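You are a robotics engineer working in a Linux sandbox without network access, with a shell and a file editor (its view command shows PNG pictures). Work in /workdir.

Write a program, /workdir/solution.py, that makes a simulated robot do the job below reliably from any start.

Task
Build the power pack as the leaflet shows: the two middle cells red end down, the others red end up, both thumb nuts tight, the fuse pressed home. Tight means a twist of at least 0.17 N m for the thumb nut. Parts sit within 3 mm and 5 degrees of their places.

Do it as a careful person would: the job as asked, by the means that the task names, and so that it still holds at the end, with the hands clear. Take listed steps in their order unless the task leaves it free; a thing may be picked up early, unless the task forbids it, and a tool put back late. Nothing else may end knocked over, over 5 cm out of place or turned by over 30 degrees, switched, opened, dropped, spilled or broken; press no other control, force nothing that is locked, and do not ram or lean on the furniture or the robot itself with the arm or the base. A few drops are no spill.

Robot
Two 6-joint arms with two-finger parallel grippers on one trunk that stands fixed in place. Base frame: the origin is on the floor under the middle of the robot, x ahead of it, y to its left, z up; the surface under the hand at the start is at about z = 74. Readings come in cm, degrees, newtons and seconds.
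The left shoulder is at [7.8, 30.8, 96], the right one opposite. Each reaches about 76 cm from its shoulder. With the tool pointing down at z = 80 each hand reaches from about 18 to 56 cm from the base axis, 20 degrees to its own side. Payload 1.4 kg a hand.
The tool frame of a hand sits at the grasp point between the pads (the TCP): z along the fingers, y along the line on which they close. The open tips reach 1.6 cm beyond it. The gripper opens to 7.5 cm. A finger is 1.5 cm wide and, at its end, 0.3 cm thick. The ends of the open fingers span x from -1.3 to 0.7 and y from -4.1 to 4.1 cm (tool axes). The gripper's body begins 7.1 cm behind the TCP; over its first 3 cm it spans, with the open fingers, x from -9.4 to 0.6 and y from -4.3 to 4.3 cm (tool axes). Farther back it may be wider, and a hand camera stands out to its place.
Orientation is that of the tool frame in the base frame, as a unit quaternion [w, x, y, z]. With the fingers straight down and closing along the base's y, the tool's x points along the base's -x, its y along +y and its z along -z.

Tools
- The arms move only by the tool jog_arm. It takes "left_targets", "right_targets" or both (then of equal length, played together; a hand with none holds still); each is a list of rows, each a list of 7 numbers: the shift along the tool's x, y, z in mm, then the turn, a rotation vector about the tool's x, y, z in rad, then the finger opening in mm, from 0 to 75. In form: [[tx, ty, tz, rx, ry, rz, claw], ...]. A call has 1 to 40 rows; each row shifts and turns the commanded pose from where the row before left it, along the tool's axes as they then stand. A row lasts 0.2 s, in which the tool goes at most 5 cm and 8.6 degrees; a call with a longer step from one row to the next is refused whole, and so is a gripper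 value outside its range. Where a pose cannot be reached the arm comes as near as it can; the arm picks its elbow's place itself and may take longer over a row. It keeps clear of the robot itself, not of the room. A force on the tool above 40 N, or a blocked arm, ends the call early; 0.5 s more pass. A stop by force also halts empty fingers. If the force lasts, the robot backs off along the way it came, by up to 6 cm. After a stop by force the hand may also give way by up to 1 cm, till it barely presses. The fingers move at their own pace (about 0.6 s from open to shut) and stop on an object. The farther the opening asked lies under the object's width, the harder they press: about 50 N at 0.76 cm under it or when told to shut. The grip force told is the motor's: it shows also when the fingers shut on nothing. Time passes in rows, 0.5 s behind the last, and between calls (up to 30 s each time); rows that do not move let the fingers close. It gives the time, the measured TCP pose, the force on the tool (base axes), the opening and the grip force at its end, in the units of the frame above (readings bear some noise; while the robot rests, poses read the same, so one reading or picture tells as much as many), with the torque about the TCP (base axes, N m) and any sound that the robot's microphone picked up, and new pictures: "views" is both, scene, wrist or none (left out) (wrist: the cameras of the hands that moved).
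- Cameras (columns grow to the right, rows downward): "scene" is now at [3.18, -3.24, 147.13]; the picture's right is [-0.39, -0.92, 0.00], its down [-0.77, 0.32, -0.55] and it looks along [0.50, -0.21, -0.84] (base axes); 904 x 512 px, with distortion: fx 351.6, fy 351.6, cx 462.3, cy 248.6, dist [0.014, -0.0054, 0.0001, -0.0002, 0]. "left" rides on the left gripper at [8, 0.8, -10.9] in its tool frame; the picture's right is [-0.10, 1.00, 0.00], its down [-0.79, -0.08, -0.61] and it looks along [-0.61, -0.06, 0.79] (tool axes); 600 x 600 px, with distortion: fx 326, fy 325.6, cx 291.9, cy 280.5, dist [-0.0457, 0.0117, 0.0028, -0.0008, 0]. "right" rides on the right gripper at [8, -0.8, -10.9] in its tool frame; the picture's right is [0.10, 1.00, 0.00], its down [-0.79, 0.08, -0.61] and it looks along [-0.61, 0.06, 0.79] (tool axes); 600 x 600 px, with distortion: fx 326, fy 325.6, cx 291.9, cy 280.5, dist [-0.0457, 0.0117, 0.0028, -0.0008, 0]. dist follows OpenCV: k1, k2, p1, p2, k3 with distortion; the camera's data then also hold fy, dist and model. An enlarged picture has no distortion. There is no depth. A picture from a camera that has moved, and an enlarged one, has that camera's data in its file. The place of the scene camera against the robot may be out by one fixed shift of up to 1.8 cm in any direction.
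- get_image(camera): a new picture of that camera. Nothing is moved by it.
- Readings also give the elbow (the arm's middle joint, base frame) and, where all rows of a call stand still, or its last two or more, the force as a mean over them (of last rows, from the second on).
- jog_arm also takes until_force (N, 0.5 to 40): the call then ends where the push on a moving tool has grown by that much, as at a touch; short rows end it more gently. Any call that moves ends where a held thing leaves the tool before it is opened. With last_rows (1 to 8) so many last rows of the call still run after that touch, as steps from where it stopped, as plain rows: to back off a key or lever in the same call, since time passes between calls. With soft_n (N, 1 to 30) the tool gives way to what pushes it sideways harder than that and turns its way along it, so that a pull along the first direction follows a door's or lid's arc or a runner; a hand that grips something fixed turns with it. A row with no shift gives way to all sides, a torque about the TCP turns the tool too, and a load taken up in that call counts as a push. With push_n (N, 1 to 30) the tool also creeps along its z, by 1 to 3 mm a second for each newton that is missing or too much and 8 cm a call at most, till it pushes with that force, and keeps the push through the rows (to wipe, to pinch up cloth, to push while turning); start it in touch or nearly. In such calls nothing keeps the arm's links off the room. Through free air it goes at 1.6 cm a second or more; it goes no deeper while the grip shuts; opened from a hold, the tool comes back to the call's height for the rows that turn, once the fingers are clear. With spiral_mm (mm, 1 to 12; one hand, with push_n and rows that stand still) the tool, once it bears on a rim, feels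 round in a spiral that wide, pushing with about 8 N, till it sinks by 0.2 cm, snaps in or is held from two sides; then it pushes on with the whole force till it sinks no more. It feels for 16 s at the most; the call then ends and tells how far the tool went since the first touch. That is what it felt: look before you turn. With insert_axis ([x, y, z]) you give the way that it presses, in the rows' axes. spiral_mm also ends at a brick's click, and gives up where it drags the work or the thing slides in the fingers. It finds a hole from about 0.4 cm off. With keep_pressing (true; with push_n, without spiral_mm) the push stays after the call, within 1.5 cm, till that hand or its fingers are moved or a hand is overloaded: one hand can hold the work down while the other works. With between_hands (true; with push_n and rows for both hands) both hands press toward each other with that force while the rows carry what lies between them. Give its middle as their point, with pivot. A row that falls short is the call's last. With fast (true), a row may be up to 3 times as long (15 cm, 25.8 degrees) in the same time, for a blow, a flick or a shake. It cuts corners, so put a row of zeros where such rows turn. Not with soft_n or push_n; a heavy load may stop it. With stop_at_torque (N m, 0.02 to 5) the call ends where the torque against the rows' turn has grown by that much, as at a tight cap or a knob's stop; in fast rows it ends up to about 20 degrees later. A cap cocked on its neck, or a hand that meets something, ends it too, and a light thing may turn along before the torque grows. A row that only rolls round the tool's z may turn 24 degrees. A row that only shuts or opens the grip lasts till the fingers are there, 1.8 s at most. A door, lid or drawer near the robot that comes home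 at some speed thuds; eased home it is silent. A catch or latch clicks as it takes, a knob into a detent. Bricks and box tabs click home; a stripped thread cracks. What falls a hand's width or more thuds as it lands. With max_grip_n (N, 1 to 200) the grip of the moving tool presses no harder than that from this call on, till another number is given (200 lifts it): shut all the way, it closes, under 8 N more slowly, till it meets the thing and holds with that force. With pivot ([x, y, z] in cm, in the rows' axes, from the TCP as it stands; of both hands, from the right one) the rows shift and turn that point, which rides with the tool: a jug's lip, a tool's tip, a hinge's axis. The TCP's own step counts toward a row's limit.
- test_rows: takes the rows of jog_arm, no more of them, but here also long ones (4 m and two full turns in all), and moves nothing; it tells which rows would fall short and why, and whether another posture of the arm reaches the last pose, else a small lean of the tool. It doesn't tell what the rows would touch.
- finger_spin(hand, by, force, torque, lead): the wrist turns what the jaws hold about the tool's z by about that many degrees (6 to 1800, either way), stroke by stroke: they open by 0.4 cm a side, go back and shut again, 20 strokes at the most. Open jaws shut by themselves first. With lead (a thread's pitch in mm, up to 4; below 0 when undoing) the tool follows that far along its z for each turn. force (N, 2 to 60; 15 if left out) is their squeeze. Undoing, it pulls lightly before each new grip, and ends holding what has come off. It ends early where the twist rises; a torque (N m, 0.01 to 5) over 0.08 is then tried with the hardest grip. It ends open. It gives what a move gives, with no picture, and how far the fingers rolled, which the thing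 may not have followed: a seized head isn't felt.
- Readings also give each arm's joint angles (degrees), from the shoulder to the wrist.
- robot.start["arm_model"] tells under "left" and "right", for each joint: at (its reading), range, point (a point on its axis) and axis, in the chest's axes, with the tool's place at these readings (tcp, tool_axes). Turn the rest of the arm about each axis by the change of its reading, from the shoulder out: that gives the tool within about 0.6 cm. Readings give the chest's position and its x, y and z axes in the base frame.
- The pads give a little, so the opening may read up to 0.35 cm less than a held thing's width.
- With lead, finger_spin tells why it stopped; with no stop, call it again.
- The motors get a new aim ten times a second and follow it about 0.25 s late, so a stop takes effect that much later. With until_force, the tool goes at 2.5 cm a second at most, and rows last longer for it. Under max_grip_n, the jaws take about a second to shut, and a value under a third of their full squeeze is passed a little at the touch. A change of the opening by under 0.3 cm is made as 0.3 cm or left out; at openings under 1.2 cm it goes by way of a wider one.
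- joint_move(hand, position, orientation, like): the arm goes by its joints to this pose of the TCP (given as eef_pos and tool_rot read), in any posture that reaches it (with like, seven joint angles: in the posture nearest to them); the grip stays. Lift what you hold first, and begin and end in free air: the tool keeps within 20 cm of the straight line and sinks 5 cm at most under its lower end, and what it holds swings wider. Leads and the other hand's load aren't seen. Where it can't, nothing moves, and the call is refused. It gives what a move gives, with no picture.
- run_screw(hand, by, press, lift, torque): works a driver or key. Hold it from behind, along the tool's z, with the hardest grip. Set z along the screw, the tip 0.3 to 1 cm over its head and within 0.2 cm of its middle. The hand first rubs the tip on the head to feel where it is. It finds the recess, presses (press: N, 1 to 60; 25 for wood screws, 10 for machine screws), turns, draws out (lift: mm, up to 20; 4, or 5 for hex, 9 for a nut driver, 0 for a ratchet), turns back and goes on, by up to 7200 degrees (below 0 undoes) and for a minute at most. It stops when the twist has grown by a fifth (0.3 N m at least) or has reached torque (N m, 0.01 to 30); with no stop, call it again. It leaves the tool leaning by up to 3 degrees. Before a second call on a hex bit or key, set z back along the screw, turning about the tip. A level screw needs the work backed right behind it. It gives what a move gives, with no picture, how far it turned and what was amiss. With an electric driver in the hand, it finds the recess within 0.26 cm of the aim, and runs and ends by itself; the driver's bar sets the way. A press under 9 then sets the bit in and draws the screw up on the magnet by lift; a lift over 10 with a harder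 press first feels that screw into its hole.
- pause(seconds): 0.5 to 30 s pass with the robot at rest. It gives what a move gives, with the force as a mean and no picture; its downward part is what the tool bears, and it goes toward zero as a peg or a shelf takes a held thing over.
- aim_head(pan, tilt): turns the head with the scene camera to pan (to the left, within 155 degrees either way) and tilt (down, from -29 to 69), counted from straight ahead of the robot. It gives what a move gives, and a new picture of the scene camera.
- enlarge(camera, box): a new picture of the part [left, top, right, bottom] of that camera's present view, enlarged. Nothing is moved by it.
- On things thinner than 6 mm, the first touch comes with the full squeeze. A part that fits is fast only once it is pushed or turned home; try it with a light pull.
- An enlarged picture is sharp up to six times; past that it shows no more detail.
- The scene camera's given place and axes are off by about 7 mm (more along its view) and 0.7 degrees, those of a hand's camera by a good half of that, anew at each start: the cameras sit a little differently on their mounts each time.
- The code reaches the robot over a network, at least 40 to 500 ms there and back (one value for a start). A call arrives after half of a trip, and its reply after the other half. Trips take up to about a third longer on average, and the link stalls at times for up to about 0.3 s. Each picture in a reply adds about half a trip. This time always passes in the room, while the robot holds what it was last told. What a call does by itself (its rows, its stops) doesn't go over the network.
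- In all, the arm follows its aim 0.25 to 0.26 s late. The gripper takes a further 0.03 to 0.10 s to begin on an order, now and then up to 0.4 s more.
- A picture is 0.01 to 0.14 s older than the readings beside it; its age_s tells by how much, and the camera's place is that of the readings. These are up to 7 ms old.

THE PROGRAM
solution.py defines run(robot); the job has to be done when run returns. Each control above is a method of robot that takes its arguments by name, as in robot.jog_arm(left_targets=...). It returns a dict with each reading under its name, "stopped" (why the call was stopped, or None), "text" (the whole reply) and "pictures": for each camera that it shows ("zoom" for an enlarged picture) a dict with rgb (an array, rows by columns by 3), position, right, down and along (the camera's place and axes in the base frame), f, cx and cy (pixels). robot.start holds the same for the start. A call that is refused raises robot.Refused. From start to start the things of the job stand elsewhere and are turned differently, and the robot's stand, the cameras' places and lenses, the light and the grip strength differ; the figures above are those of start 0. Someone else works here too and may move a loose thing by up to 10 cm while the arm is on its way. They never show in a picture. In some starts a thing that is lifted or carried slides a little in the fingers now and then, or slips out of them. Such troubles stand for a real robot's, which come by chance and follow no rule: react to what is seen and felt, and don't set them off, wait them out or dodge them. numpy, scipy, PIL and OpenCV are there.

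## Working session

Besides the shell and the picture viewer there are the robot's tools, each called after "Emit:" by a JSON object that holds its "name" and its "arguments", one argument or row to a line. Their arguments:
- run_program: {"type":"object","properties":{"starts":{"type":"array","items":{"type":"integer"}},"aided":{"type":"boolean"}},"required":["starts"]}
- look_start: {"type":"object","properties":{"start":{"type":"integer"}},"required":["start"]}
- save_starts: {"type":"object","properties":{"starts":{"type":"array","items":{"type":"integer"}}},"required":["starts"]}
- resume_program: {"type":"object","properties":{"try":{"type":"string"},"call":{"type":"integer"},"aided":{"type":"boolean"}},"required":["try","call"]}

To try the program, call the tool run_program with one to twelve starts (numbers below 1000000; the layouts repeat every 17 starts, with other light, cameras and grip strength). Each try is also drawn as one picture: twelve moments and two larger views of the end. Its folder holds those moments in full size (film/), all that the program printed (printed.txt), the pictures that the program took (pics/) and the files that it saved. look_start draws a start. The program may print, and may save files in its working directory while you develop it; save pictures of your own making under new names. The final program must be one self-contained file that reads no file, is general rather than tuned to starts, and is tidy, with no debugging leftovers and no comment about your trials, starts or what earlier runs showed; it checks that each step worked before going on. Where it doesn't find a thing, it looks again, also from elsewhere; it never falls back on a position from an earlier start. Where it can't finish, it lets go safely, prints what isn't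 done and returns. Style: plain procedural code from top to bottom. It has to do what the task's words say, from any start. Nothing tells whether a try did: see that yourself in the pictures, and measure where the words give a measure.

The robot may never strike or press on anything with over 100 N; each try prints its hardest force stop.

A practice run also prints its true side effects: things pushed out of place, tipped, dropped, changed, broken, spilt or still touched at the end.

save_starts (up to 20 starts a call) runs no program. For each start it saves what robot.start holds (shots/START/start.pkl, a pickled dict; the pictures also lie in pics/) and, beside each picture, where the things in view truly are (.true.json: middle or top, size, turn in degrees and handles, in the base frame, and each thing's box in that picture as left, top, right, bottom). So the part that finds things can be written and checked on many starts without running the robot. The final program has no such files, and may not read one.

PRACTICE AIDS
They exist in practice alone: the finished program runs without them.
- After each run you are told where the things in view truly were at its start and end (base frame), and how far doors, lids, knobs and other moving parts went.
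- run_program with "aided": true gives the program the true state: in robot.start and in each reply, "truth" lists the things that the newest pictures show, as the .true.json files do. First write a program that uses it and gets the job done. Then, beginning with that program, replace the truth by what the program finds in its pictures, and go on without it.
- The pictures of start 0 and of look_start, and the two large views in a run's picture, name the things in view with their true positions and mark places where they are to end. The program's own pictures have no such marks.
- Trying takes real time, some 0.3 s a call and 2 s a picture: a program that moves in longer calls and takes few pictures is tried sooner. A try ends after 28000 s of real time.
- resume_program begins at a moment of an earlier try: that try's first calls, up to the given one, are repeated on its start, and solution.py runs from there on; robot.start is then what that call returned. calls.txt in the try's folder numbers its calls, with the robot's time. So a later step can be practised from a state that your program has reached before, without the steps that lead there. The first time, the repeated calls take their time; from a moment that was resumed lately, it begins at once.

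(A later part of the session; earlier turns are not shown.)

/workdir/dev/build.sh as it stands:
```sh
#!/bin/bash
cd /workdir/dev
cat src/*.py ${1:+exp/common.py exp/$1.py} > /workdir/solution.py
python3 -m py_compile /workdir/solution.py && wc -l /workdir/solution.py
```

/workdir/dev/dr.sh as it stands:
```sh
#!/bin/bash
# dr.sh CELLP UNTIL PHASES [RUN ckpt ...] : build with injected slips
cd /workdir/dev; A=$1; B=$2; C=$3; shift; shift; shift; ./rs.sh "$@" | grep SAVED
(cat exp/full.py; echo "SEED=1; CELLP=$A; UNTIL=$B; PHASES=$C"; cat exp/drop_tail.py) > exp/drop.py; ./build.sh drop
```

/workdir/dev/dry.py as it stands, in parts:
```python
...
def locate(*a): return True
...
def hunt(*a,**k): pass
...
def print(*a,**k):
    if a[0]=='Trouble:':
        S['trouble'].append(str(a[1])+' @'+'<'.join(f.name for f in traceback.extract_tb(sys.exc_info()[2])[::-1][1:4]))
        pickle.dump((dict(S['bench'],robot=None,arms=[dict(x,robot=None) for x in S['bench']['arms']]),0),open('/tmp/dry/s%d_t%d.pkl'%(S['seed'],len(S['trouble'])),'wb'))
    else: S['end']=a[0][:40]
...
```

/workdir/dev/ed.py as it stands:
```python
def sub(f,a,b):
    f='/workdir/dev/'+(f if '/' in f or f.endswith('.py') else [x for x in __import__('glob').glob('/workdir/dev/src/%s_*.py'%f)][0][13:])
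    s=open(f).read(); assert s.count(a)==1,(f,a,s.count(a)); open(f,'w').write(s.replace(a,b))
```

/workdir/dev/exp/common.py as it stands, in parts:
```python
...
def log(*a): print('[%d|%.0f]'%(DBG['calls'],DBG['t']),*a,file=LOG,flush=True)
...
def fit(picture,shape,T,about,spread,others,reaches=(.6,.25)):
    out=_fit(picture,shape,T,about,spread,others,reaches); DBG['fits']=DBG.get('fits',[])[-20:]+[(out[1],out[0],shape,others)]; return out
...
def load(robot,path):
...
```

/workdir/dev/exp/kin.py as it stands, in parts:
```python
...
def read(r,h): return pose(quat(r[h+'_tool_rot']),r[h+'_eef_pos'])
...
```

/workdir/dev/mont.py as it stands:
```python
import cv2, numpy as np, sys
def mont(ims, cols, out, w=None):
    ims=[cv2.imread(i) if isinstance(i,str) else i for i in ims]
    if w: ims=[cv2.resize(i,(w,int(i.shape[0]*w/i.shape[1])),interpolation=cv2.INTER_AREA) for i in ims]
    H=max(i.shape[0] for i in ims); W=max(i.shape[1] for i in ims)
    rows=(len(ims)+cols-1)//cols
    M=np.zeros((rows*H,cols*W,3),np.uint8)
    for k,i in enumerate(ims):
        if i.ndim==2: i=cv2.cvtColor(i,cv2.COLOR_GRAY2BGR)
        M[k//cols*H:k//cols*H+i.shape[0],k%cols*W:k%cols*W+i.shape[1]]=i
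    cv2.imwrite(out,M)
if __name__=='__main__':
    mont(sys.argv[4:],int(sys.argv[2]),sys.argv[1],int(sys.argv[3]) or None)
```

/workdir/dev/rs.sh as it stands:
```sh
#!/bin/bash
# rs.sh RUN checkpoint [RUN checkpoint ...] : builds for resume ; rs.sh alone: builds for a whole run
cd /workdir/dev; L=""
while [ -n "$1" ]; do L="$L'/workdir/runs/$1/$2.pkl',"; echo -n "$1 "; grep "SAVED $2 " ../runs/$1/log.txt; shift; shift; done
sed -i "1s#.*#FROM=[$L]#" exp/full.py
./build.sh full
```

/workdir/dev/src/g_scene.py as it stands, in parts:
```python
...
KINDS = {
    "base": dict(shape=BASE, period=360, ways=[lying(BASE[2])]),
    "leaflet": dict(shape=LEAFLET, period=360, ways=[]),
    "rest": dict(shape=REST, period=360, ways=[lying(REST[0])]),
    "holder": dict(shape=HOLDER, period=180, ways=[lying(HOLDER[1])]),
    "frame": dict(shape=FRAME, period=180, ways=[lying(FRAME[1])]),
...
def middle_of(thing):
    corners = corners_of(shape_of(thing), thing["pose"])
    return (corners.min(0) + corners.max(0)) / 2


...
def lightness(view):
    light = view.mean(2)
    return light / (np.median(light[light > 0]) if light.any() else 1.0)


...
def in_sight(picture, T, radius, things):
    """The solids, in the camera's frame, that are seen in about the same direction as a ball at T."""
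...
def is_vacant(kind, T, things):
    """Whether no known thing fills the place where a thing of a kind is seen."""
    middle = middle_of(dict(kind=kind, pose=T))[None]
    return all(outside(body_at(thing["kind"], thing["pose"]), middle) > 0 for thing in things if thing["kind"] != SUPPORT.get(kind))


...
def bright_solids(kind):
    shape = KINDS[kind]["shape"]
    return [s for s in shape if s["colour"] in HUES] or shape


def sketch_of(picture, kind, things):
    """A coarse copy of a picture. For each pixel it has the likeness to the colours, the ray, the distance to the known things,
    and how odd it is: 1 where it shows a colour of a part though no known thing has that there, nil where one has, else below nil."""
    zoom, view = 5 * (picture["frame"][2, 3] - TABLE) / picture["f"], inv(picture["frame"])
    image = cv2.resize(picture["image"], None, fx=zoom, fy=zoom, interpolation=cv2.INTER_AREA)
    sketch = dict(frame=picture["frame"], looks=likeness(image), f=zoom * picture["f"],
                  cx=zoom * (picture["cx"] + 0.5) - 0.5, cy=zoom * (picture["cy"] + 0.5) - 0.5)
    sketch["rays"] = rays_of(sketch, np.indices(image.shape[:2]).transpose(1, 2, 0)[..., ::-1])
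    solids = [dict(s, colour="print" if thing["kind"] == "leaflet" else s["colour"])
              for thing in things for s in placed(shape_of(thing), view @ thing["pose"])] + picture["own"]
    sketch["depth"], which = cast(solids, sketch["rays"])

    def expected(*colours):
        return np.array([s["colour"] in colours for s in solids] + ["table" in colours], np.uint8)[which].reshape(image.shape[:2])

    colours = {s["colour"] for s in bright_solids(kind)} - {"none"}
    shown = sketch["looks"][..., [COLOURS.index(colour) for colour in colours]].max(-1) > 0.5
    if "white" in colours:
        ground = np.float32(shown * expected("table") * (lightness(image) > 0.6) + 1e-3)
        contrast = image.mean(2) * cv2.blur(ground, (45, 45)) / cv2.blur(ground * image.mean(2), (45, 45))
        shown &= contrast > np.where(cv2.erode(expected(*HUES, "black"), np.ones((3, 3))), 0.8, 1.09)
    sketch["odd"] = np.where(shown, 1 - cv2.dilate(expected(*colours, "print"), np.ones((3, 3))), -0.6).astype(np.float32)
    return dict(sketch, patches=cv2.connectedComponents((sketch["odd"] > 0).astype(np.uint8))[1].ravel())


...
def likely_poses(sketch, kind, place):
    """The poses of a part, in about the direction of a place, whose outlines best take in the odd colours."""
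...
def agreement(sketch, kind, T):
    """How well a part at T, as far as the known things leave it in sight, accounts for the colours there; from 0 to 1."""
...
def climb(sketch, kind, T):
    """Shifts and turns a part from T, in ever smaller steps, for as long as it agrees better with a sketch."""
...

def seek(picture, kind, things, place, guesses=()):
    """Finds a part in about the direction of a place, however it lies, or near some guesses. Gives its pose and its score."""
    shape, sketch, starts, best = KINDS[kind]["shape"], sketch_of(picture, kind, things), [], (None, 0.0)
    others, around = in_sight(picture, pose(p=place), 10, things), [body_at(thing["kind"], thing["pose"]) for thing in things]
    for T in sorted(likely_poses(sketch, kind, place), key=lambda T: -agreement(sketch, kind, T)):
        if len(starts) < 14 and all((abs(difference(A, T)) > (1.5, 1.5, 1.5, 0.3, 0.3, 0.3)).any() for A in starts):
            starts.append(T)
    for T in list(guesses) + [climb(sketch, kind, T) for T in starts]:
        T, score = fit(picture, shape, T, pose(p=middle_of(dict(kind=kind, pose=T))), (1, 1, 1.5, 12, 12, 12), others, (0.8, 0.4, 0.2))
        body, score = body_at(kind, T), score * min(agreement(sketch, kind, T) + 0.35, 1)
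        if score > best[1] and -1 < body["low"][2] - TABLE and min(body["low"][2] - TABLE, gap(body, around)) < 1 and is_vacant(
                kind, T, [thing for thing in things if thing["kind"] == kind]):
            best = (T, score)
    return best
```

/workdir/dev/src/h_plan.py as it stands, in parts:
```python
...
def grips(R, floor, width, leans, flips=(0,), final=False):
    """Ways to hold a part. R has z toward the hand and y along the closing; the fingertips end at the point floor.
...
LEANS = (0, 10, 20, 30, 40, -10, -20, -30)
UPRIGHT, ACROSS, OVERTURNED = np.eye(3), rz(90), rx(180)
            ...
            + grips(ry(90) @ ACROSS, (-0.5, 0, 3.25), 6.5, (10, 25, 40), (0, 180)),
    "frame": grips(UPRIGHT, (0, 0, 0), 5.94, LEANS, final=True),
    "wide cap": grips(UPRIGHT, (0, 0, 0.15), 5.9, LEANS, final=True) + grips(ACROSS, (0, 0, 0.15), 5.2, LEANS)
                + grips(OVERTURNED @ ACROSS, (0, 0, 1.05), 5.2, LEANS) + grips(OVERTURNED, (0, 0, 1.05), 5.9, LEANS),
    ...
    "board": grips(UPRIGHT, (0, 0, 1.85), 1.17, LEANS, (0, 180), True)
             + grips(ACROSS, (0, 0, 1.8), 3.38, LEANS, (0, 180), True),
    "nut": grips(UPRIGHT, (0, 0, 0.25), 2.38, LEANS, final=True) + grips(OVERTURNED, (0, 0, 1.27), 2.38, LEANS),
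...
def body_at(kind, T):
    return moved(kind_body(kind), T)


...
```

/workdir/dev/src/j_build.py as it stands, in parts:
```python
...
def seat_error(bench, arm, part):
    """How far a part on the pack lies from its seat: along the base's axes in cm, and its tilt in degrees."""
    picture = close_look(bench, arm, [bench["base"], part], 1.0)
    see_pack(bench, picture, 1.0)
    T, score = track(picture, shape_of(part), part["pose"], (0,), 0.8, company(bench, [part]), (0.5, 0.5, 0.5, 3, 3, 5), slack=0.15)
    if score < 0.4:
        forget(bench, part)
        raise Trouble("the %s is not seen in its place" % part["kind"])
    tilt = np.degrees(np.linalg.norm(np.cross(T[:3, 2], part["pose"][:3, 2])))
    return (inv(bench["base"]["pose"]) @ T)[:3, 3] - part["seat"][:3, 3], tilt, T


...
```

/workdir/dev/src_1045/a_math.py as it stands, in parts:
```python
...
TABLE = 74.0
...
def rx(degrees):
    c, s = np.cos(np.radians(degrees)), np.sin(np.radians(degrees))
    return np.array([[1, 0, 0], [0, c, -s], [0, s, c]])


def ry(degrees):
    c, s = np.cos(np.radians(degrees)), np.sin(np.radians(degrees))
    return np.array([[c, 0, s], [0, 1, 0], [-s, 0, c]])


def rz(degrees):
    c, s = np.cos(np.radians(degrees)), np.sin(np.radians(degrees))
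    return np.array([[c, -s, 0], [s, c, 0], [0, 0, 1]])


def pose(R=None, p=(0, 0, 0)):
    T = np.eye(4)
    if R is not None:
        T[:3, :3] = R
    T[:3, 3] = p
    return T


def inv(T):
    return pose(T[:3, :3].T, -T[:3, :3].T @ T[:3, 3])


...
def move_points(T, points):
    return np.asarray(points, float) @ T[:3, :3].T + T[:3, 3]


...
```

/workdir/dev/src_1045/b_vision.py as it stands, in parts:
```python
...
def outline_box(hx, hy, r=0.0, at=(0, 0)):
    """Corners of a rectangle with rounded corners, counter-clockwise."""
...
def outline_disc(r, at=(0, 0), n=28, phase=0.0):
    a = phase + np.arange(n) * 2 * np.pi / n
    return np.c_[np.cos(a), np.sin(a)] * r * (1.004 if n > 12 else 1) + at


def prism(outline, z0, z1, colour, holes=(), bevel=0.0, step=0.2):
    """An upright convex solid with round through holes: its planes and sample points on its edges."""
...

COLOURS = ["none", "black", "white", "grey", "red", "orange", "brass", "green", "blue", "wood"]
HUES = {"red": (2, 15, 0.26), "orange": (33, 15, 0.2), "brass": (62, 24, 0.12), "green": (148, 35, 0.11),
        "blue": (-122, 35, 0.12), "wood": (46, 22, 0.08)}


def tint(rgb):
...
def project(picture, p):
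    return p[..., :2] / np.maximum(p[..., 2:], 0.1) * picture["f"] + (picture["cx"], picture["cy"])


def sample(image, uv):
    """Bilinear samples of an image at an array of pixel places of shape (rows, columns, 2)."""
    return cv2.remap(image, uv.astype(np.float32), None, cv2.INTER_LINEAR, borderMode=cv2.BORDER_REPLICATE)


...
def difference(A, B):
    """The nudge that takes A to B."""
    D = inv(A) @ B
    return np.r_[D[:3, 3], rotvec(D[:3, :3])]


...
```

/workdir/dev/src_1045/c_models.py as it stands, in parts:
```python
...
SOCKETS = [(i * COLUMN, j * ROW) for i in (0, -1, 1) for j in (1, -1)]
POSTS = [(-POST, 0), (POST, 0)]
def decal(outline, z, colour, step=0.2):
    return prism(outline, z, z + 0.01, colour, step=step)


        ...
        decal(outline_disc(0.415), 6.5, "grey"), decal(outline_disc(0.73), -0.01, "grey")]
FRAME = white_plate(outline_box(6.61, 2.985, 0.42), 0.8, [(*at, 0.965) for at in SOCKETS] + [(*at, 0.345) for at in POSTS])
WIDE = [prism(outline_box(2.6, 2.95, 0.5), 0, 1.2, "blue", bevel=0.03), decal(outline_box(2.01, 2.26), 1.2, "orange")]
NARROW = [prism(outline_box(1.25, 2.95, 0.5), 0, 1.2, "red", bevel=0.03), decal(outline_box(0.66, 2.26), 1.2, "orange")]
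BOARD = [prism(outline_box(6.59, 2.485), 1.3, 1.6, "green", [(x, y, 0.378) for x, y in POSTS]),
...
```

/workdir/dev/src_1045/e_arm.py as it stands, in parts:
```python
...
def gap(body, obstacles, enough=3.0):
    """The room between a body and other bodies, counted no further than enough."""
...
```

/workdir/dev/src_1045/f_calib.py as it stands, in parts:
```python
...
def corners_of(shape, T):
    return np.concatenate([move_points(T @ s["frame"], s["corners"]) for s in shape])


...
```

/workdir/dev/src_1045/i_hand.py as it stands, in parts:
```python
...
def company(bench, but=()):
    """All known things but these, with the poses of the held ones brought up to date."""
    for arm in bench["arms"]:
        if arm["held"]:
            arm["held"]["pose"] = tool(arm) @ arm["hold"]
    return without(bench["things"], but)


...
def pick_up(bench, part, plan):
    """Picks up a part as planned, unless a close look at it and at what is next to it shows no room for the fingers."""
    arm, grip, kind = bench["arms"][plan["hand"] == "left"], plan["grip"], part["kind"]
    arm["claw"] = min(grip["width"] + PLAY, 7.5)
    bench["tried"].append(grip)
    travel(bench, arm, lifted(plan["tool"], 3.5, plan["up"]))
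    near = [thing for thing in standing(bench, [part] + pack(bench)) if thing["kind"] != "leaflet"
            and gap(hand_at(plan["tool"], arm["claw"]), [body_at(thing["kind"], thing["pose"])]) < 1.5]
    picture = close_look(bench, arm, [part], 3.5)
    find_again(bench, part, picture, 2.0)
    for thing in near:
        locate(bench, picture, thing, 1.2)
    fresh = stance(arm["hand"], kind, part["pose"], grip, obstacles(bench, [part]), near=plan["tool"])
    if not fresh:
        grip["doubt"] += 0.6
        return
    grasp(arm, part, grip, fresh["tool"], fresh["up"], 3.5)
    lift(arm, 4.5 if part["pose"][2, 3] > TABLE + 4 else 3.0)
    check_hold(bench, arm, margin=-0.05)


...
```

```bash
cd /workdir/dev; cp -r src src_1215; cat > e3.py <<'EOF'
from ed import sub
sub('b','''COLOURS = ["none", "black", "white", "grey", "red", "orange", "brass", "green", "blue", "wood"]
HUES = {"red": (2, 15, 0.26), "orange": (33, 15, 0.2), "brass": (62, 24, 0.12), "green": (148, 35, 0.11),
        "blue": (-122, 35, 0.12), "wood": (46, 22, 0.08)}''','''HUES = {"red": (2, 15, 0.26), "orange": (33, 15, 0.2), "brass": (62, 24, 0.12), "green": (148, 35, 0.11),
        "blue": (-122, 35, 0.12), "wood": (46, 22, 0.08), "copper": (45, 20, 0.1)}
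COLOURS = ["none", "black", "white", "grey", *HUES]
AKIN = {"copper": ("orange", "brass", "wood"), "orange": ("copper",), "brass": ("copper", "wood")}''')
sub('c','decal(outline_box(2.01, 2.26), 1.2, "orange")','decal(outline_box(2.01, 2.26), 1.2, "copper")')
sub('c','decal(outline_box(0.66, 2.26), 1.2, "orange")','decal(outline_box(0.66, 2.26), 1.2, "copper")')
sub('c','''for at in POSTS])
WIDE''','''for at in POSTS])
FRAME += [prism(outline_box(6.61, 2.985, 0.42), -0.02, 0, "white", [(*at, 1.14) for at in SOCKETS] + [(*at, 0.345) for at in POSTS])]
WIDE''')
sub('g','''    colours = {s["colour"] for s in bright_solids(kind)} - {"none"}
    shown = sketch["looks"][..., [COLOURS.index(colour) for colour in colours]].max(-1) > 0.5
    if "white" in colours:
        ground = np.float32(shown * expected("table") * (lightness(image) > 0.6) + 1e-3)
        contrast = image.mean(2) * cv2.blur(ground, (45, 45)) / cv2.blur(ground * image.mean(2), (45, 45))
        shown &= contrast > np.where(cv2.erode(expected(*HUES, "black"), np.ones((3, 3))), 0.8, 1.09)
    sketch["odd"] = np.where(shown, 1 - cv2.dilate(expected(*colours, "print"), np.ones((3, 3))), -0.6).astype(np.float32)
    return''','''    sketch["odd"] = np.full(image.shape[:2], -0.6, np.float32)
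    for colour in {s["colour"] for s in bright_solids(kind)} - {"none"}:
        shown = sketch["looks"][..., COLOURS.index(colour)] > 0.5
        if colour == "white":
            ground = np.float32(shown * expected("table") * (lightness(image) > 0.6) + 1e-3)
            contrast = image.mean(2) * cv2.blur(ground, (45, 45)) / cv2.blur(ground * image.mean(2), (45, 45))
            shown &= contrast > np.where(cv2.erode(expected(*HUES, "black"), np.ones((3, 3))), 0.8, 1.09)
        foreign = 1 - cv2.dilate(expected(colour, "print", *AKIN.get(colour, ())), np.ones((3, 3)))
        sketch["odd"][shown] = np.maximum(sketch["odd"], foreign)[shown]
    return''')
sub('g','''def seek(picture, kind, things, place, guesses=()):
    """Finds a part in about the direction of a place, however it lies, or near some guesses. Gives its pose and its score."""
    shape, sketch, starts, best = KINDS[kind]["shape"], sketch_of(picture, kind, things), [], (None, 0.0)
    others, around = in_sight(picture, pose(p=place), 10, things), [body_at(thing["kind"], thing["pose"]) for thing in things]
    for T in sorted(likely_poses(sketch, kind, place), key=lambda T: -agreement(sketch, kind, T)):
        if len(starts) < 14 and all((abs(difference(A, T)) > (1.5, 1.5, 1.5, 0.3, 0.3, 0.3)).any() for A in starts):
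            starts.append(T)
    for T in list(guesses) + [climb(sketch, kind, T) for T in starts]:
        T, score = fit(picture, shape, T, pose(p=middle_of(dict(kind=kind, pose=T))), (1, 1, 1.5, 12, 12, 12), others, (0.8, 0.4, 0.2))
        body, score = body_at(kind, T), score * min(agreement(sketch, kind, T) + 0.35, 1)
        if score > best[1] and -1 < body["low"][2] - TABLE and min(body["low"][2] - TABLE, gap(body, around)) < 1 and is_vacant(
                kind, T, [thing for thing in things if thing["kind"] == kind]):
            best = (T, score)
    return best''','''def weigh(picture, sketch, kind, T, others):
    """Fits a part that may lie any way. Gives its pose, and a score for both its outline and its colours."""
    T, score = fit(picture, KINDS[kind]["shape"], T, pose(p=middle_of(dict(kind=kind, pose=T))), (1, 1, 1.5, 12, 12, 12),
                   others, (0.8, 0.4, 0.2))
    return T, score * min(agreement(sketch, kind, T) + 0.3, 1)


def twins(kind, T):
    """The other poses in which a part has much the same outline as at T."""
    middle = pose(p=corners_of(bright_solids(kind)[:1 + (kind == "cell")], np.eye(4)).mean(0))
    return [T @ middle @ pose(R) @ inv(middle) for R in (rx(180), ry(180), rz(180))[:3 if KINDS[kind]["period"] == 360 else 1]]


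def true_side(picture, kind, T, things):
    """A part's pose T, or a twin of it that a picture bears out better. The frame's holes are chamfered on its underside."""
    if kind == "frame":
        top, bottom = sorted([T] + twins(kind, T), key=lambda A: A[:3, 2] @ (A - picture["frame"])[:3, 3])
        rings = np.array([[(*point, 0.8) for at in SOCKETS for point in outline_disc(r, at)] for r in (1.06, 1.3)])
        near, far = sample(picture["image"], project(picture, move_points(inv(picture["frame"]) @ top, rings))).sum(-1) + 1
        return bottom if np.median(near / far) < 0.94 else top
    sketch, others = sketch_of(picture, kind, things), in_sight(picture, T, 10, things)
    options = [(T, weigh(picture, sketch, kind, T, others)[1] + 0.1)] + [weigh(picture, sketch, kind, A, others) for A in twins(kind, T)]
    return max(options, key=lambda option: option[1])[0]


def seek(picture, kind, things, place, guesses=()):
    """Finds a part in about the direction of a place, however it lies, but rather near some guesses. Gives its pose and its score."""
    sketch, starts, found = sketch_of(picture, kind, things), [], [(0.0, None, 0.0)]
    others, around = in_sight(picture, pose(p=place), 10, things), [body_at(thing["kind"], thing["pose"]) for thing in things]
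    for T in sorted(likely_poses(sketch, kind, place), key=lambda T: -agreement(sketch, kind, T)):
        if len(starts) < 14 and all((abs(difference(A, T)) > (1.5, 1.5, 1.5, 0.3, 0.3, 0.3)).any() for A in starts):
            starts.append(T)
    for favour, T in [(1.2, T) for T in guesses] + [(1.0, climb(sketch, kind, T)) for T in starts]:
        T, score = weigh(picture, sketch, kind, T, others)
        body = body_at(kind, T)
        if -1 < body["low"][2] - TABLE and min(body["low"][2] - TABLE, gap(body, around)) < 1 and is_vacant(
                kind, T, [thing for thing in things if thing["kind"] == kind]):
            found.append((score * (favour if score > 0.68 else 1), T, score))
    _, T, score = max(found, key=lambda option: option[0])
    return true_side(picture, kind, T, things) if score > 0.6 else T, score''')
sub('h','''    "frame": grips(UPRIGHT, (0, 0, 0), 5.94, LEANS, final=True),''','''    "frame": grips(UPRIGHT, (0, 0, 0), 5.94, LEANS, final=True)
             + [g for x in (-3.5, 3.5) for g in grips(OVERTURNED, (x, 0, 0.8), 5.94, LEANS)],''')
sub('h','''             + grips(ACROSS, (0, 0, 1.8), 3.38, LEANS, (0, 180), True),''','''             + grips(ACROSS, (0, 0, 1.8), 3.38, LEANS, (0, 180), True) + grips(OVERTURNED, (0, 0, 1.95), 4.97, LEANS, (0, 180)),''')
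sub('i','''    for thing in near:
        locate(bench, picture, thing, 1.2)
''','''    if part.get("fallen"):
        part["pose"] = true_side(picture, kind, part["pose"], company(bench, [part]))
    for thing in near:
        locate(bench, picture, thing, 1.2)
''')
sub('j','''    tilt = np.degrees(np.linalg.norm(np.cross(T[:3, 2], part["pose"][:3, 2])))
''','''    if part["kind"] == "board":
        T = true_side(picture, "board", T, company(bench, [part]))
    tilt = np.degrees(np.linalg.norm(difference(part["pose"], T)[3:6 if KINDS[part["kind"]]["period"] else 5]))
''')
EOF
python3 e3.py; cat > t_seek4.py <<'EOF'
exec(open('/workdir/dev/lib.py').read())
import re
for f in sorted(glob.glob('/workdir/runs/04[%s]*/seek*.pkl'%sys.argv[1])):
    run=f.split('/')[-2]; call=int(re.findall(r'seek(\d+)',f)[0])
    line=[l for l in open(os.path.dirname(f)+'/log.txt') if l.startswith('[%d|'%call) and 'SEEK' in l]
    if not line: continue
    true=eval(line[-1].split('TRUE')[1]); pic,kind,things,place,T0,s0=pickle.load(open(f,'rb')); pic['image']=pic['image'].astype(np.float32)
    if not true and s0<.5: continue
    T,s=seek(pic,kind,things,place)
    print(run,call,kind,true[:2],'old %.2f'%s0,None if T0 is None else T0[2,2].round(1),'new %.2f'%s,*([] if T is None else [middle_of(dict(kind=kind,pose=T)).round(1),T[2,2].round(1)]),flush=True)
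EOF
export OMP_NUM_THREADS=1; (timeout 500 python3 t_seek4.py 89 > /tmp/s89.txt 2>&1 &) ; timeout 500 python3 t_seek4.py 56 > /tmp/s56.txt 2>&1; cat /tmp/s89.txt /tmp/s56.txt
```

```text
048_start11 251 frame [[47.4, -17.2, 75.3]] old 0.19 -0.3 new 0.17 [ 43.  -14.4  81.3] -0.3
048_start11 256 frame [[47.4, -17.2, 75.3]] old 0.77 1.0 new 0.89 [ 48.  -16.9  75.3] -1.0
048_start11 258 frame [[47.4, -17.2, 75.3]] old 0.61 1.0 new 0.86 [ 47.9 -17.1  75.2] -1.0
048_start11 262 fuse [[48.8, -16.7, 74.4]] old 0.30 -0.6 new 0.26 [ 48.2 -17.7  76.3] 0.1
048_start11 269 fuse [[48.8, -16.7, 74.4]] old 0.32 -0.1 new 0.30 [ 48.9 -17.7  75.4] -0.4
048_start11 273 fuse [[48.8, -16.7, 74.4]] old 0.22 -0.1 new 0.31 [ 50.3 -17.1  74.5] 0.2
048_start11 283 fuse [[48.8, -16.7, 74.4]] old 0.36 -0.4 new 0.26 [ 49.5 -17.3  74.6] -0.2
048_start11 360 wide cap [[47.9, -20.8, 75.2]] old 0.95 -1.0 new 0.30 [ 49.  -20.7  75.4] 1.0
048_start11 362 wide cap [[47.9, -20.8, 75.2]] old 0.97 -1.0 new 0.98 [ 48.5 -20.7  75.1] -1.0
048_start11 445 narrow cap [] old 0.94 1.0 new 0.94 [ 39.2 -13.7  81.8] 1.0
048_start11 447 narrow cap [[38.7, -14.2, 81.7]] old 0.64 -1.0 new 0.77 [ 39.4 -14.   81.8] 1.0
049_start12 233 frame [[33.8, -2.2, 74.4]] old 0.75 1.0 new 0.83 [32.9 -2.5 74.5] -1.0
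049_start12 235 frame [[33.8, -2.2, 74.4]] old 1.00 1.0 new 1.00 [33.  -2.4 74.4] -1.0
049_start12 304 wide cap [[36.9, -23.3, 74.6]] old 0.99 1.0 new 0.99 [ 35.9 -23.9  74.7] 1.0
049_start12 306 wide cap [[36.9, -23.3, 74.6]] old 0.98 1.0 new 0.98 [ 36.  -23.7  74.4] 1.0
049_start12 323 wide cap [[28.9, -28.7, 74.6]] old 0.95 1.0 new 0.94 [ 27.9 -29.4  74.9] 1.0
049_start12 325 wide cap [[28.9, -28.7, 74.6]] old 0.99 1.0 new 0.00
049_start12 406 narrow cap [[37.3, -10.5, 81.7]] old 0.83 1.0 new 0.83 [ 36.5 -11.   81.8] 1.0
049_start12 408 narrow cap [[37.3, -10.5, 81.7]] old 0.65 -0.9 new 0.75 [ 36.6 -10.8  81.4] 1.0
045_start11 1020 fuse [] old 0.53 0.8 new 0.20 [29.4 11.1 76.2] 0.1
045_start11 1105 fuse [] old 0.53 0.4 new 0.34 [29.5 10.9 75.4] 0.8
045_start11 1278 fuse [] old 0.52 0.4 new 0.31 [29.4 11.3 75.7] 0.2
045_start11 1282 fuse [] old 0.55 0.9 new 0.16 [ 27.2 -23.3  76.2] -0.4
045_start11 430 fuse [] old 0.52 0.4 new 0.34 [29.4 11.1 75.1] 0.9
045_start11 434 fuse [] old 0.54 -0.3 new 0.12 [ 25.4 -21.7  75.9] 0.9
045_start11 535 cell [[64.0, -13.4, 74.9]] old 0.27 0.2 new 0.03 [ 65.7 -11.1  75.3] 0.1
045_start11 543 cell [[42.7, -11.1, 78.5], [43.5, -4.6, 75.7]] old 0.80 -0.4 new 0.66 [43.3 -4.2 76.6] -0.4
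045_start11 651 cell [[42.7, -11.1, 78.5], [39.0, -13.3, 78.5]] old 0.84 0.2 new 0.85 [ 35.2 -11.6  76.4] 0.2
045_start11 652 cell [[39.0, -13.3, 78.5], [34.4, -11.8, 76.7]] old 0.53 -0.9 new 0.37 [34.4 -9.1 76.2] -0.2
045_start11 653 cell [[64.0, -13.4, 74.9]] old 0.78 0.0 new 0.78 [ 64.9 -12.7  74.8] -0.0
045_start11 829 fuse [] old 0.52 -0.3 new 0.25 [ 56.  -25.4  76.7] -0.8
045_start12 105 cell [[38.6, -9.0, 77.4]] old 0.81 -0.0 new 0.87 [38.2 -9.2 76.7] -0.0
046_start13 180 cell [[38.4, -10.0, 78.5], [40.8, -12.4, 78.5]] old 0.95 1.0 new 0.95 [ 41.5 -11.1  78.2] 1.0
046_start13 266 cell [[41.7, -16.5, 76.3], [40.2, -8.2, 78.5]] old 0.88 -0.5 new 0.86 [ 40.2 -17.1  76.7] -0.5
046_start13 369 nut [[35.5, -2.7, 74.7], [30.4, -1.4, 74.7]] old 0.54 -0.4 new 0.37 [35.  -3.1 74.7] -0.3
046_start13 396 nut [[35.5, -2.7, 74.7], [30.4, -1.4, 74.7]] old 0.59 0.5 new 0.62 [34.2 -4.1 74.4] -0.1
046_start13 427 nut [] old 0.53 -0.9 new 0.46 [ 52.4 -19.4  75.4] -0.3
046_start13 451 nut [[35.5, -2.7, 74.7], [30.4, -1.4, 74.7]] old 0.54 0.7 new 0.42 [34.1 -4.4 74.8] 0.6
046_start13 469 nut [] old 0.53 -0.6 new 0.47 [ 52.  -20.7  76.2] -0.2
046_start13 540 wide cap [[39.5, -9.4, 81.7]] old 0.99 -0.1 new 0.88 [38.3 -9.9 81.7] 1.0
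046_start13 546 wide cap [[39.5, -9.4, 81.7]] old 0.98 0.6 new 0.93 [ 38.4 -10.   81.7] 1.0
046_start13 552 wide cap [[39.5, -9.4, 81.7]] old 0.96 0.0 new 0.90 [ 38.4 -10.   81.7] 1.0
046_start13 566 wide cap [[39.5, -9.4, 81.7]] old 1.00 1.0 new 0.99 [38.4 -9.8 81.8] 1.0
046_start13 572 wide cap [[39.5, -9.4, 81.7]] old 0.98 -0.8 new 0.86 [38.4 -9.8 81.8] 1.0
046_start13 594 wide cap [[39.5, -9.4, 81.7]] old 0.80 -1.0 new 0.85 [ 38.4 -10.   81.7] 1.0
046_start16 137 cell [[29.3, 1.0, 74.9]] old 0.82 -0.0 new 0.83 [29.2  0.5 74.4] -0.0
046_start16 193 cell [[59.1, 6.6, 74.9]] old 0.84 -0.0 new 0.84 [60.   4.9 74.4] -0.0
046_start16 260 cell [[40.2, -5.2, 79.0], [40.9, -7.7, 78.6]] old 0.92 0.9 new 0.93 [39.9 -6.3 78.7] 0.9
046_start16 401 frame [[37.1, -4.6, 82.5]] old 0.24 -0.2 new 0.99 [36.6 -5.6 82.5] 0.7
046_start16 407 frame [[37.1, -4.6, 82.5]] old 0.31 0.1 new 0.15 [ 29.  -13.6  85.5] -0.6
046_start16 411 frame [[37.1, -4.6, 82.5]] old 0.20 0.1 new 1.00 [36.7 -5.7 82.5] 0.7
046_start16 417 frame [[37.1, -4.6, 82.5]] old 0.21 -0.3 new 0.03 [28.5  6.4 79.2] -0.7
046_start16 421 frame [[37.1, -4.6, 82.5]] old 0.98 0.7 new 0.99 [36.7 -5.6 82.6] 0.7
046_start16 486 wide cap [[38.9, -6.2, 81.7]] old 0.92 1.0 new 0.86 [38.5 -7.4 81.8] 1.0
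046_start16 517 wide cap [[38.9, -6.3, 81.7]] old 0.92 1.0 new 0.85 [38.5 -7.4 81.8] 1.0
```

```bash
cd /workdir/dev; cat > t_odd.py <<'EOF'
exec(open('/workdir/dev/lib.py').read())
ims=[]
for f in sys.argv[1:]:
    pic,kind,things,place,T,s=pickle.load(open('/workdir/runs/%s.pkl'%f,'rb')); pic['image']=pic['image'].astype(np.float32)
    sk=sketch_of(pic,kind,things)
    ims+=[pic['image'][...,::-1].astype(np.uint8),cv2.resize(np.dstack([(sk['odd']+.6)*159]*3).astype(np.uint8),(600,600),interpolation=0)]
    print(f,agreement(sk,kind,T),[t['kind'] for t in things if t['kind']!='cell'],place, body_at(kind,T)['low'])
mont(ims,4,'a.png',330)
EOF
python3 t_odd.py 048_start11/seek360 049_start12/seek325
```

```text
048_start11/seek360 0.677300649029868 ['base', 'leaflet', 'board', 'rest', 'narrow cap', 'holder', 'nut', 'nut', 'frame'] [ 50.62 -20.09  76.  ] [ 45.77 -24.71  73.87]
049_start12/seek325 0.8939064901900812 ['base', 'leaflet', 'board', 'rest', 'narrow cap', 'holder', 'fuse', 'nut', 'nut', 'frame'] [ 27.9  -29.36  74.89] [ 24.55 -32.75  73.97]
```

View /workdir/dev/a.png

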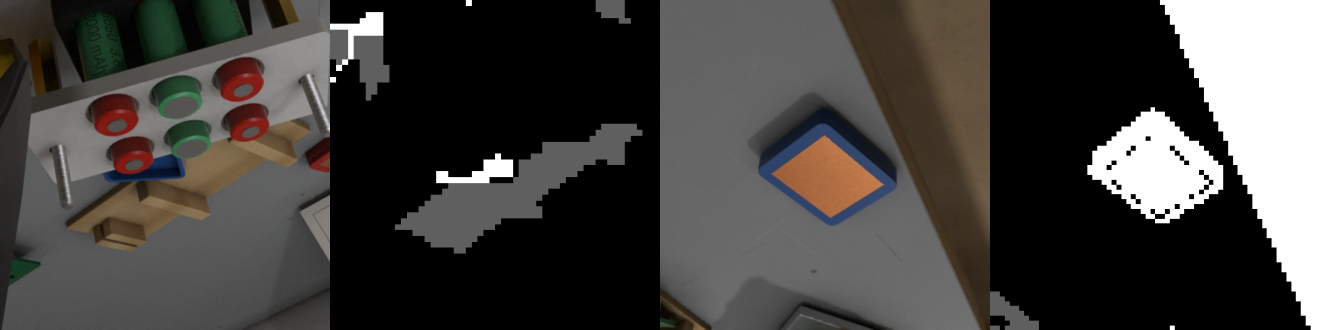

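```bash
cd /workdir/dev; cat > e3.py <<'EOF'
from ed import sub
sub('b','''AKIN = {"copper": ("orange", "brass", "wood"), "orange": ("copper",), "brass": ("copper", "wood")}''','''AKIN = {"orange": ("copper",), "brass": ("copper", "wood")}''')
sub('g','''for colour in {s["colour"] for s in bright_solids(kind)} - {"none"}:''','''for colour in {"orange" if s["colour"] == "copper" else s["colour"] for s in bright_solids(kind)} - {"none"}:''')
EOF
python3 e3.py; export OMP_NUM_THREADS=1; timeout 500 python3 t_seek4.py 89 | grep cap
```

```text
048_start11 360 wide cap [[47.9, -20.8, 75.2]] old 0.95 -1.0 new 0.93 [ 49.5 -21.1  75.2] -1.0
048_start11 362 wide cap [[47.9, -20.8, 75.2]] old 0.97 -1.0 new 0.97 [ 48.5 -20.7  75.2] -1.0
048_start11 445 narrow cap [] old 0.94 1.0 new 0.94 [ 39.2 -13.7  81.8] 1.0
048_start11 447 narrow cap [[38.7, -14.2, 81.7]] old 0.64 -1.0 new 0.68 [ 39.4 -14.   81.8] 1.0
049_start12 304 wide cap [[36.9, -23.3, 74.6]] old 0.99 1.0 new 0.99 [ 35.9 -23.9  74.7] 1.0
049_start12 306 wide cap [[36.9, -23.3, 74.6]] old 0.98 1.0 new 0.98 [ 36.  -23.7  74.4] 1.0
049_start12 323 wide cap [[28.9, -28.7, 74.6]] old 0.95 1.0 new 0.94 [ 27.9 -29.4  74.9] 1.0
049_start12 325 wide cap [[28.9, -28.7, 74.6]] old 0.99 1.0 new 0.99 [ 27.9 -29.2  74.6] 1.0
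049_start12 406 narrow cap [[37.3, -10.5, 81.7]] old 0.83 1.0 new 0.83 [ 36.5 -10.9  81.8] 1.0
049_start12 408 narrow cap [[37.3, -10.5, 81.7]] old 0.65 -0.9 new 0.75 [ 36.6 -10.8  81.4] 1.0
```

```bash
cd /workdir/dev; cat dry_drop.py | head -70; sed -n 1,60p dry.py
```

```text
"""dry_drop.py a-b : a part lies close to the pack or to other things"""
__name__='x'; exec(open('/workdir/dev/dry.py').read())
def ready(k):
    f='/tmp/dry/ready%d.pkl'%k
    if not os.path.exists(f):
        S.update(seed=k,t=0,log=[''],trouble=[],room=99,route=0,w=0); b=open_bench(None,[make_arm(None,h) for h in('right','left')]); b['tried']=[]; ready_base(b); pickle.dump((b,dict(OFFSET)),open(f,'wb'))
    b,off=pickle.load(open(f,'rb'))
    for a in b['arms']: OFFSET[a['hand']]=a['offset']; a.pop('grip',0)
    b['robot']=Robot(); meetings.cache_clear(); return b
WAYS={'cell':[ry(90)]*4+[UPRIGHT,OVERTURNED],'frame':[UPRIGHT],'wide cap':[UPRIGHT,OVERTURNED],'narrow cap':[UPRIGHT,OVERTURNED,ry(90)],'board':[UPRIGHT,rx(30),rx(-30)],'nut':[UPRIGHT,OVERTURNED,rx(35)],'fuse':[rx(90)]}
def trial(seed):
    rng=np.random.default_rng(seed); b=ready(seed%17); S.clear(); S.update(seed=seed,t=0,log=[''],trouble=[],room=99,route=0,w=0,end='',bench=b); t=time.process_time()
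    k=rng.choice([0,1,3,5,6,6,7,7,8,8,9,9,10,11,12,12])
    for step in STEPS[:k]:
        p=loose(b,step['kind'])[0]; p.update(seat=step['seat'],step=step['name'])
    set_base(b,b['base']['pose']); step=STEPS[k]; part=loose(b,step['kind'])[0]; kind=step['kind']; around=obstacles(b,[part]); w=rng.integers(len(WAYS[kind]))
    def fits(T): body=body_at(kind,T); return gap(body,around)>.05 and on_map(b['bare'],body['points']).all() and body['low'][0]>21
    while True:
        R=rz(rng.uniform(0,360))@WAYS[kind][w]; pts=kind_body(kind)['points']@R.T; B=b['base']['pose']
        p=move_points(B,(rng.normal(0,7),rng.normal(0,8),0)); T=pose(R,(p[0],p[1],TABLE-pts[:,2].min()))
        if fits(T): break
    d=unit((B-T)[:3,3]*(1,1,0)) if rng.random()<.5 else rz(rng.uniform(0,360))[:,0]
    for _ in range(rng.integers(0,25)):
        if fits(pose(p=.25*d)@T): T=pose(p=.25*d)@T
    part.update(pose=T,askew=True,fallen=True)
    try: ok=persist(b,seat_part,step)
    except Exception: ok=False; S['trouble'].append(traceback.format_exc()[-300:])
    if not ok or VERBOSE: builtins.print(seed,step['name'],'way',w,'gap %.1f'%gap(body_at(kind,T),around),'OK' if ok else 'FAIL',' '.join(S['log'])[:80],sorted(set((x[:70] if '@' in x else x[-200:]) for x in S['trouble'])),'%.0fs'%(time.process_time()-t),flush=True)
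    return ok
r=[trial(seed) for arg in sys.argv[1].split(',') for a in [[int(x) for x in arg.split('-')]] for seed in range(a[0],a[-1]+1)]
builtins.print(sum(r),'of',len(r))
"""dry.py a-b : ideal robot; seeds < 17 are the real layouts, others are shuffled"""
exec(open('/workdir/dev/lib.py').read())
import copy,traceback,builtins
BENCHES=pickle.load(open('/workdir/dev/benches.pkl','rb'))
S={}
class Robot:
    class Refused(Exception): pass
def drive(arm,path,wait=2,free=True,press=0.0,**o):
    arm['q']=np.array(path[-1]); S['t']+=.2*(len(path)+wait+2)+.9
    if arm['claw']>0: arm['width']=arm['claw']
def set_fingers(arm,o):
    arm['claw']=float(np.clip(o,0,7.5)); arm['width']=arm['claw'] or S['w']; S['t']+=1.5
def renew_aim(arm): pass
_grasp=grasp
def grasp(arm,part,grip,T,up,rise):
    S['w']=grip['width']; _grasp(arm,part,grip,T,up,rise); S['log'].append('%s%s%d'%(arm['hand'][0].upper(),part['kind'][:2],grip['lean'])); S['room']=min(S['room'],room(arm['hand'],T))
def close_look(bench,arm,things,margin): company(bench); S['t']+=.5; return dict(frame=np.eye(4))
def locate(*a): return True
def see_hold(*a,**k): return True
def see_pack(*a,**k): pass
def track(p,shape,T,*a,**k): return T,1.
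def hunt(*a,**k): pass
def survey(*a): pass
def seat_error(bench,arm,part): return np.zeros(3),0,part['pose']
def see_nut(*a): S['w']=2.38
def screw_on(arm,nut,ends):
    S['ends']=np.ptp(ends); swing(arm,nut,ends); nut['seat']=lifted(nut['seat'],-PITCH*np.ptp(ends)/360); nut['pose']=lifted(nut['pose'],-PITCH*np.ptp(ends)/360)
    if nut['seat'][2,3]<NUT_HOME: nut['twists']=[.3]*3; S['log'].append('(%d)'%S['ends'])
_slide=slide_base
def slide_base(b,path):
    _slide(b,path); B=b['base']['pose']; S['log'].append('[%.0f,%.0f,%.0f a%.1f]'%(*B[:2,3],np.degrees(np.arctan2(B[1,0],B[0,0])),awkwardness(B)))
_put=put_down
def put_down(b,arm,job=None): _put(b,arm,job); S['log'][-1]+='v'
_drag=drag
def drag(b,part,hand,T,shift): _drag(b,part,hand,T,shift); part['pose']=pose(p=.3*shift)@part['pose']; S['log'].append('DRAG%s%s'%(hand[0],shift[:2].round())); S['trouble'].append('drag '+part['kind']); topple(part)
def topple(part):
    if 'cap' in part['kind'] and part['pose'][2,2]**2<.1: part['pose']=level(part['pose']@pose(ry(90)))
_seat=seat_part
def seat_part(b,step):
    for a in b['arms']: a['snap_heard']=True
    _seat(b,step); S['log'][-1]+='.'
_route=route
def route(b,arm,q):
    t=time.process_time(); r=_route(b,arm,q); S['route']+=time.process_time()-t; return r
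def print(*a,**k):
    if a[0]=='Trouble:':
        S['trouble'].append(str(a[1])+' @'+'<'.join(f.name for f in traceback.extract_tb(sys.exc_info()[2])[::-1][1:4]))
        pickle.dump((dict(S['bench'],robot=None,arms=[dict(x,robot=None) for x in S['bench']['arms']]),0),open('/tmp/dry/s%d_t%d.pkl'%(S['seed'],len(S['trouble'])),'wb'))
    else: S['end']=a[0][:40]
def shuffle(b,rng):
    def ok(t,T,m):
        body=moved(kind_body(t['kind']),T); others=[o for o in b['things'] if o is not t and not (o['kind']==SUPPORT.get(t['kind']) and t.get('on'))]
        fp=footprint(corners_of(shape_of(t),T)); d=distance_from(1-b['bare'])
        if d[fp>0].min()<.5 or T[0,3]>66: return False
        return all(distance_from(footprint(corners_of(shape_of(o),o['pose'])))[fp>0].min()>m for o in others)
    for t in [b['base']]+[t for t in b['things'] if t['kind'] in GRIPS and t['kind']!='base']*2:
        if t['kind']=='cell' and t['pose'][2,3]>TABLE+.2 and any(o['kind']=='holder' and np.linalg.norm((o['pose']-t['pose'])[:2,3])<6 for o in b['things']): continue
        for _ in range(40):
            p=t['pose'][:3,3]; T=pose(p=p+np.r_[rng.uniform(-7,7,2)*((.7,1) if t is not b['base'] else (.5,.5)),0])@pose(rz(rng.uniform(0,360)))@pose(p=-p)@t['pose']
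            if t['kind'] in('board','fuse') and t['pose'][2,3]>TABLE+.9 and any(o['kind']=='rest' and np.linalg.norm((o['pose']-t['pose'])[:2,3])<8 for o in b['things']): break
```

```bash
cd /workdir/dev; python3 - <<'EOF'
s=open('dry_drop.py').read()
s=s.replace("'frame':[UPRIGHT]","'frame':[UPRIGHT,OVERTURNED]").replace("'board':[UPRIGHT,rx(30),rx(-30)]","'board':[UPRIGHT,rx(30),rx(-30),OVERTURNED,rx(180-16),rx(180+30)]").replace("'fuse':[rx(90)]","'fuse':[rx(90),rx(90),OVERTURNED,ry(90)]")
s=s.replace("k=rng.choice([0,1,3,5,6,6,7,7,8,8,9,9,10,11,12,12])","k=rng.choice(eval(os.environ.get('KS','[0,1,3,5,6,6,7,7,8,8,9,9,10,11,12,12]')))")
open('dry_drop.py','w').write(s)
s=open('dry.py').read()
s=s.replace("def hunt(*a,**k): pass","def hunt(*a,**k): pass\ndef true_side(p,k,T,t): return T")
open('dry.py','w').write(s)
EOF
export OMP_NUM_THREADS=1; (KS=[6] timeout 400 python3 dry_drop.py 100-115 -v > /tmp/d1.txt 2>&1 &); KS=[9,9,12] timeout 400 python3 dry_drop.py 200-225 -v > /tmp/d2.txt 2>&1; sleep 5; cut -c1-230 /tmp/d1.txt /tmp/d2.txt
```

```text
100 spacer frame way 1 gap 0.1 OK  Rfr0 Lfr30. [] 1s
101 spacer frame way 0 gap 0.2 OK  Rfr10. [] 0s
102 spacer frame way 0 gap 3.0 OK  Rfr10. [] 0s
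103 spacer frame way 1 gap 2.0 OK  Lfr30 Rfr0. [] 1s
104 spacer frame way 1 gap 0.2 OK  Rfr-10 Lfr0. [] 3s
105 spacer frame way 0 gap 0.2 OK  Rfr0. [] 0s
106 spacer frame way 1 gap 0.3 OK  DRAGl[3. 1.] Lfr30 Rfr0. ['drag frame'] 1s
107 spacer frame way 0 gap 0.1 OK  Lfr10. [] 0s
108 spacer frame way 0 gap 0.2 OK  Lfr10. [] 0s
109 spacer frame way 1 gap 1.3 OK  Rfr-10 Lfr0. [] 3s
110 spacer frame way 1 gap 0.2 OK  Rfr0 Lfr20. [] 2s
111 spacer frame way 0 gap 1.8 OK  Rfr0. [] 0s
112 spacer frame way 0 gap 0.4 OK  Rfr30. [] 0s
113 spacer frame way 0 gap 1.9 OK  Lfr10v Rfr0. [] 0s
114 spacer frame way 0 gap 0.4 OK  Rfr10. [] 0s
115 spacer frame way 1 gap 0.1 OK  Rfr10v Lfr-10 Rfr0. [] 2s
16 of 16
200 board way 3 gap 0.1 OK  DRAGr[1. 3.] Lbo20 Rbo-10. ['drag board'] 2s
201 board way 5 gap 0.6 FAIL  DRAGl[ 3. -1.] DRAGl[1. 3.] DRAGl[1. 3.] DRAGl[1. 3.] DRAGl[-1. -3.] DRAGl[1. 3 ['drag board', 'the board does not get into a grip that fits its place @place_part<sea'] 12s
202 board way 2 gap 0.8 OK  Lbo10v Lbo0. [] 1s
203 board way 4 gap 0.7 OK  Rbo-10 Lbo20. [] 2s
204 fuse way 2 gap 2.5 FAIL  DRAGr[-3. -1.] DRAGr[3. 1.] DRAGr[-3. -1.] DRAGr[3. 1.] DRAGr[-3. -1.] DRAGr[3. ['drag fuse', 'the fuse does not get into a grip that fits its place @place_part<seat'] 18s
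205 board way 5 gap 0.4 FAIL  DRAGr[2. 2.] DRAGr[ 2. -2.] DRAGr[-2.  2.] DRAGr[ 2. -2.] DRAGr[-2.  2.] DRAGr[ ['drag board', 'the board does not get into a grip that fits its place @place_part<sea'] 17s
206 board way 5 gap 0.6 FAIL  DRAGr[-2. -2.] DRAGr[-2.  2.] DRAGr[ 2. -2.] DRAGr[-2.  2.] DRAGr[ 2. -2.] DRAG ['drag board', 'the board does not get into a grip that fits its place @place_part<sea'] 28s
207 board way 1 gap 0.1 OK  Rbo20v Rbo0. [] 0s
208 fuse way 3 gap 3.0 FAIL  DRAGr[ 3. -1.] DRAGr[ 3. -1.] DRAGr[ 3. -1.] DRAGr[ 3. -1.] DRAGr[-3.  1.] DRAG ['drag fuse', 'the fuse does not get into a grip that fits its place @place_part<seat'] 11s
209 fuse way 1 gap 0.1 OK  Lfu30v Lfu0 Rfu10. [] 2s
210 board way 4 gap 0.9 OK  Rbo30 Lbo10. [] 1s
211 board way 2 gap 0.7 OK  Rbo0. [] 0s
212 board way 3 gap 0.2 OK  Lbo0 Rbo20. [] 4s
213 board way 3 gap 2.5 OK  Lbo20 Rbo-10. [] 2s
214 board way 0 gap 0.2 OK  Lbo30v Rbo10. [] 1s
215 fuse way 3 gap 0.1 FAIL  DRAGl[1. 3.] DRAGl[1. 3.] DRAGl[-1. -3.] DRAGl[1. 3.] DRAGl[-1. -3.] DRAGl[1. 3 ['drag fuse', 'the fuse does not get into a grip that fits its place @place_part<seat'] 22s
216 fuse way 3 gap 3.0 FAIL  DRAGr[ 3. -0.] DRAGr[ 3. -0.] DRAGr[ 3. -0.] DRAGr[-3.  0.] DRAGr[ 3. -0.] DRAG ['drag fuse', 'the fuse does not get into a grip that fits its place @place_part<seat'] 19s
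217 fuse way 3 gap 2.2 FAIL  DRAGl[ 3. -0.] DRAGl[-3.  0.] DRAGl[ 3. -0.] DRAGl[-3.  0.] DRAGl[ 3. -0.] DRAG ['drag fuse', 'the fuse does not get into a grip that fits its place @place_part<seat'] 40s
218 board way 5 gap 0.2 FAIL  DRAGl[ 3. -1.] DRAGr[ 3. -1.] DRAGr[-3.  1.] DRAGr[ 3. -1.] DRAGr[-3.  1.] DRAG ['drag board', 'the board does not get into a grip that fits its place @place_part<sea'] 23s
219 board way 4 gap 3.0 OK  Lbo30 Rbo20. [] 1s
220 fuse way 3 gap 3.0 FAIL  DRAGr[-3. -1.] DRAGr[-3. -1.] DRAGr[-3. -1.] DRAGr[-3. -1.] DRAGr[3. 1.] DRAGr[ ['drag fuse', 'the fuse does not get into a grip that fits its place @place_part<seat'] 12s
221 board way 2 gap 0.4 OK  Rbo30. [] 0s
222 board way 2 gap 0.1 OK  Rbo20. [] 0s
223 board way 5 gap 1.0 FAIL  DRAGr[-2. -2.] Rnu0v Rfu0v DRAGr[-1. -3.] DRAGr[1. 3.] DRAGr[-1. -3.] DRAGr[1.  ['drag board', 'the board does not get into a grip that fits its place @place_part<sea'] 25s
224 fuse way 2 gap 3.0 FAIL  DRAGr[3. 0.] DRAGr[-3. -0.] DRAGr[3. 0.] DRAGr[-3. -0.] DRAGr[3. 0.] DRAGr[-3.  ['drag fuse', 'the fuse does not get into a grip that fits its place @place_part<seat'] 26s
225 fuse way 2 gap 0.7 FAIL  DRAGr[1. 3.] DRAGr[-1. -3.] DRAGr[1. 3.] DRAGr[-1. -3.] DRAGr[1. 3.] DRAGr[-1.  ['drag fuse', 'the fuse does not get into a grip that fits its place @place_part<seat'] 15s
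13 of 26
```

```bash
cd /workdir/dev; ./dr.sh 0 99 "'low'" 048_start11 s9 049_start12 s9
```

```text
048_start11 [415|978] SAVED s9 call 415
049_start12 [351|828] SAVED s9 call 351
2727 /workdir/solution.py
```

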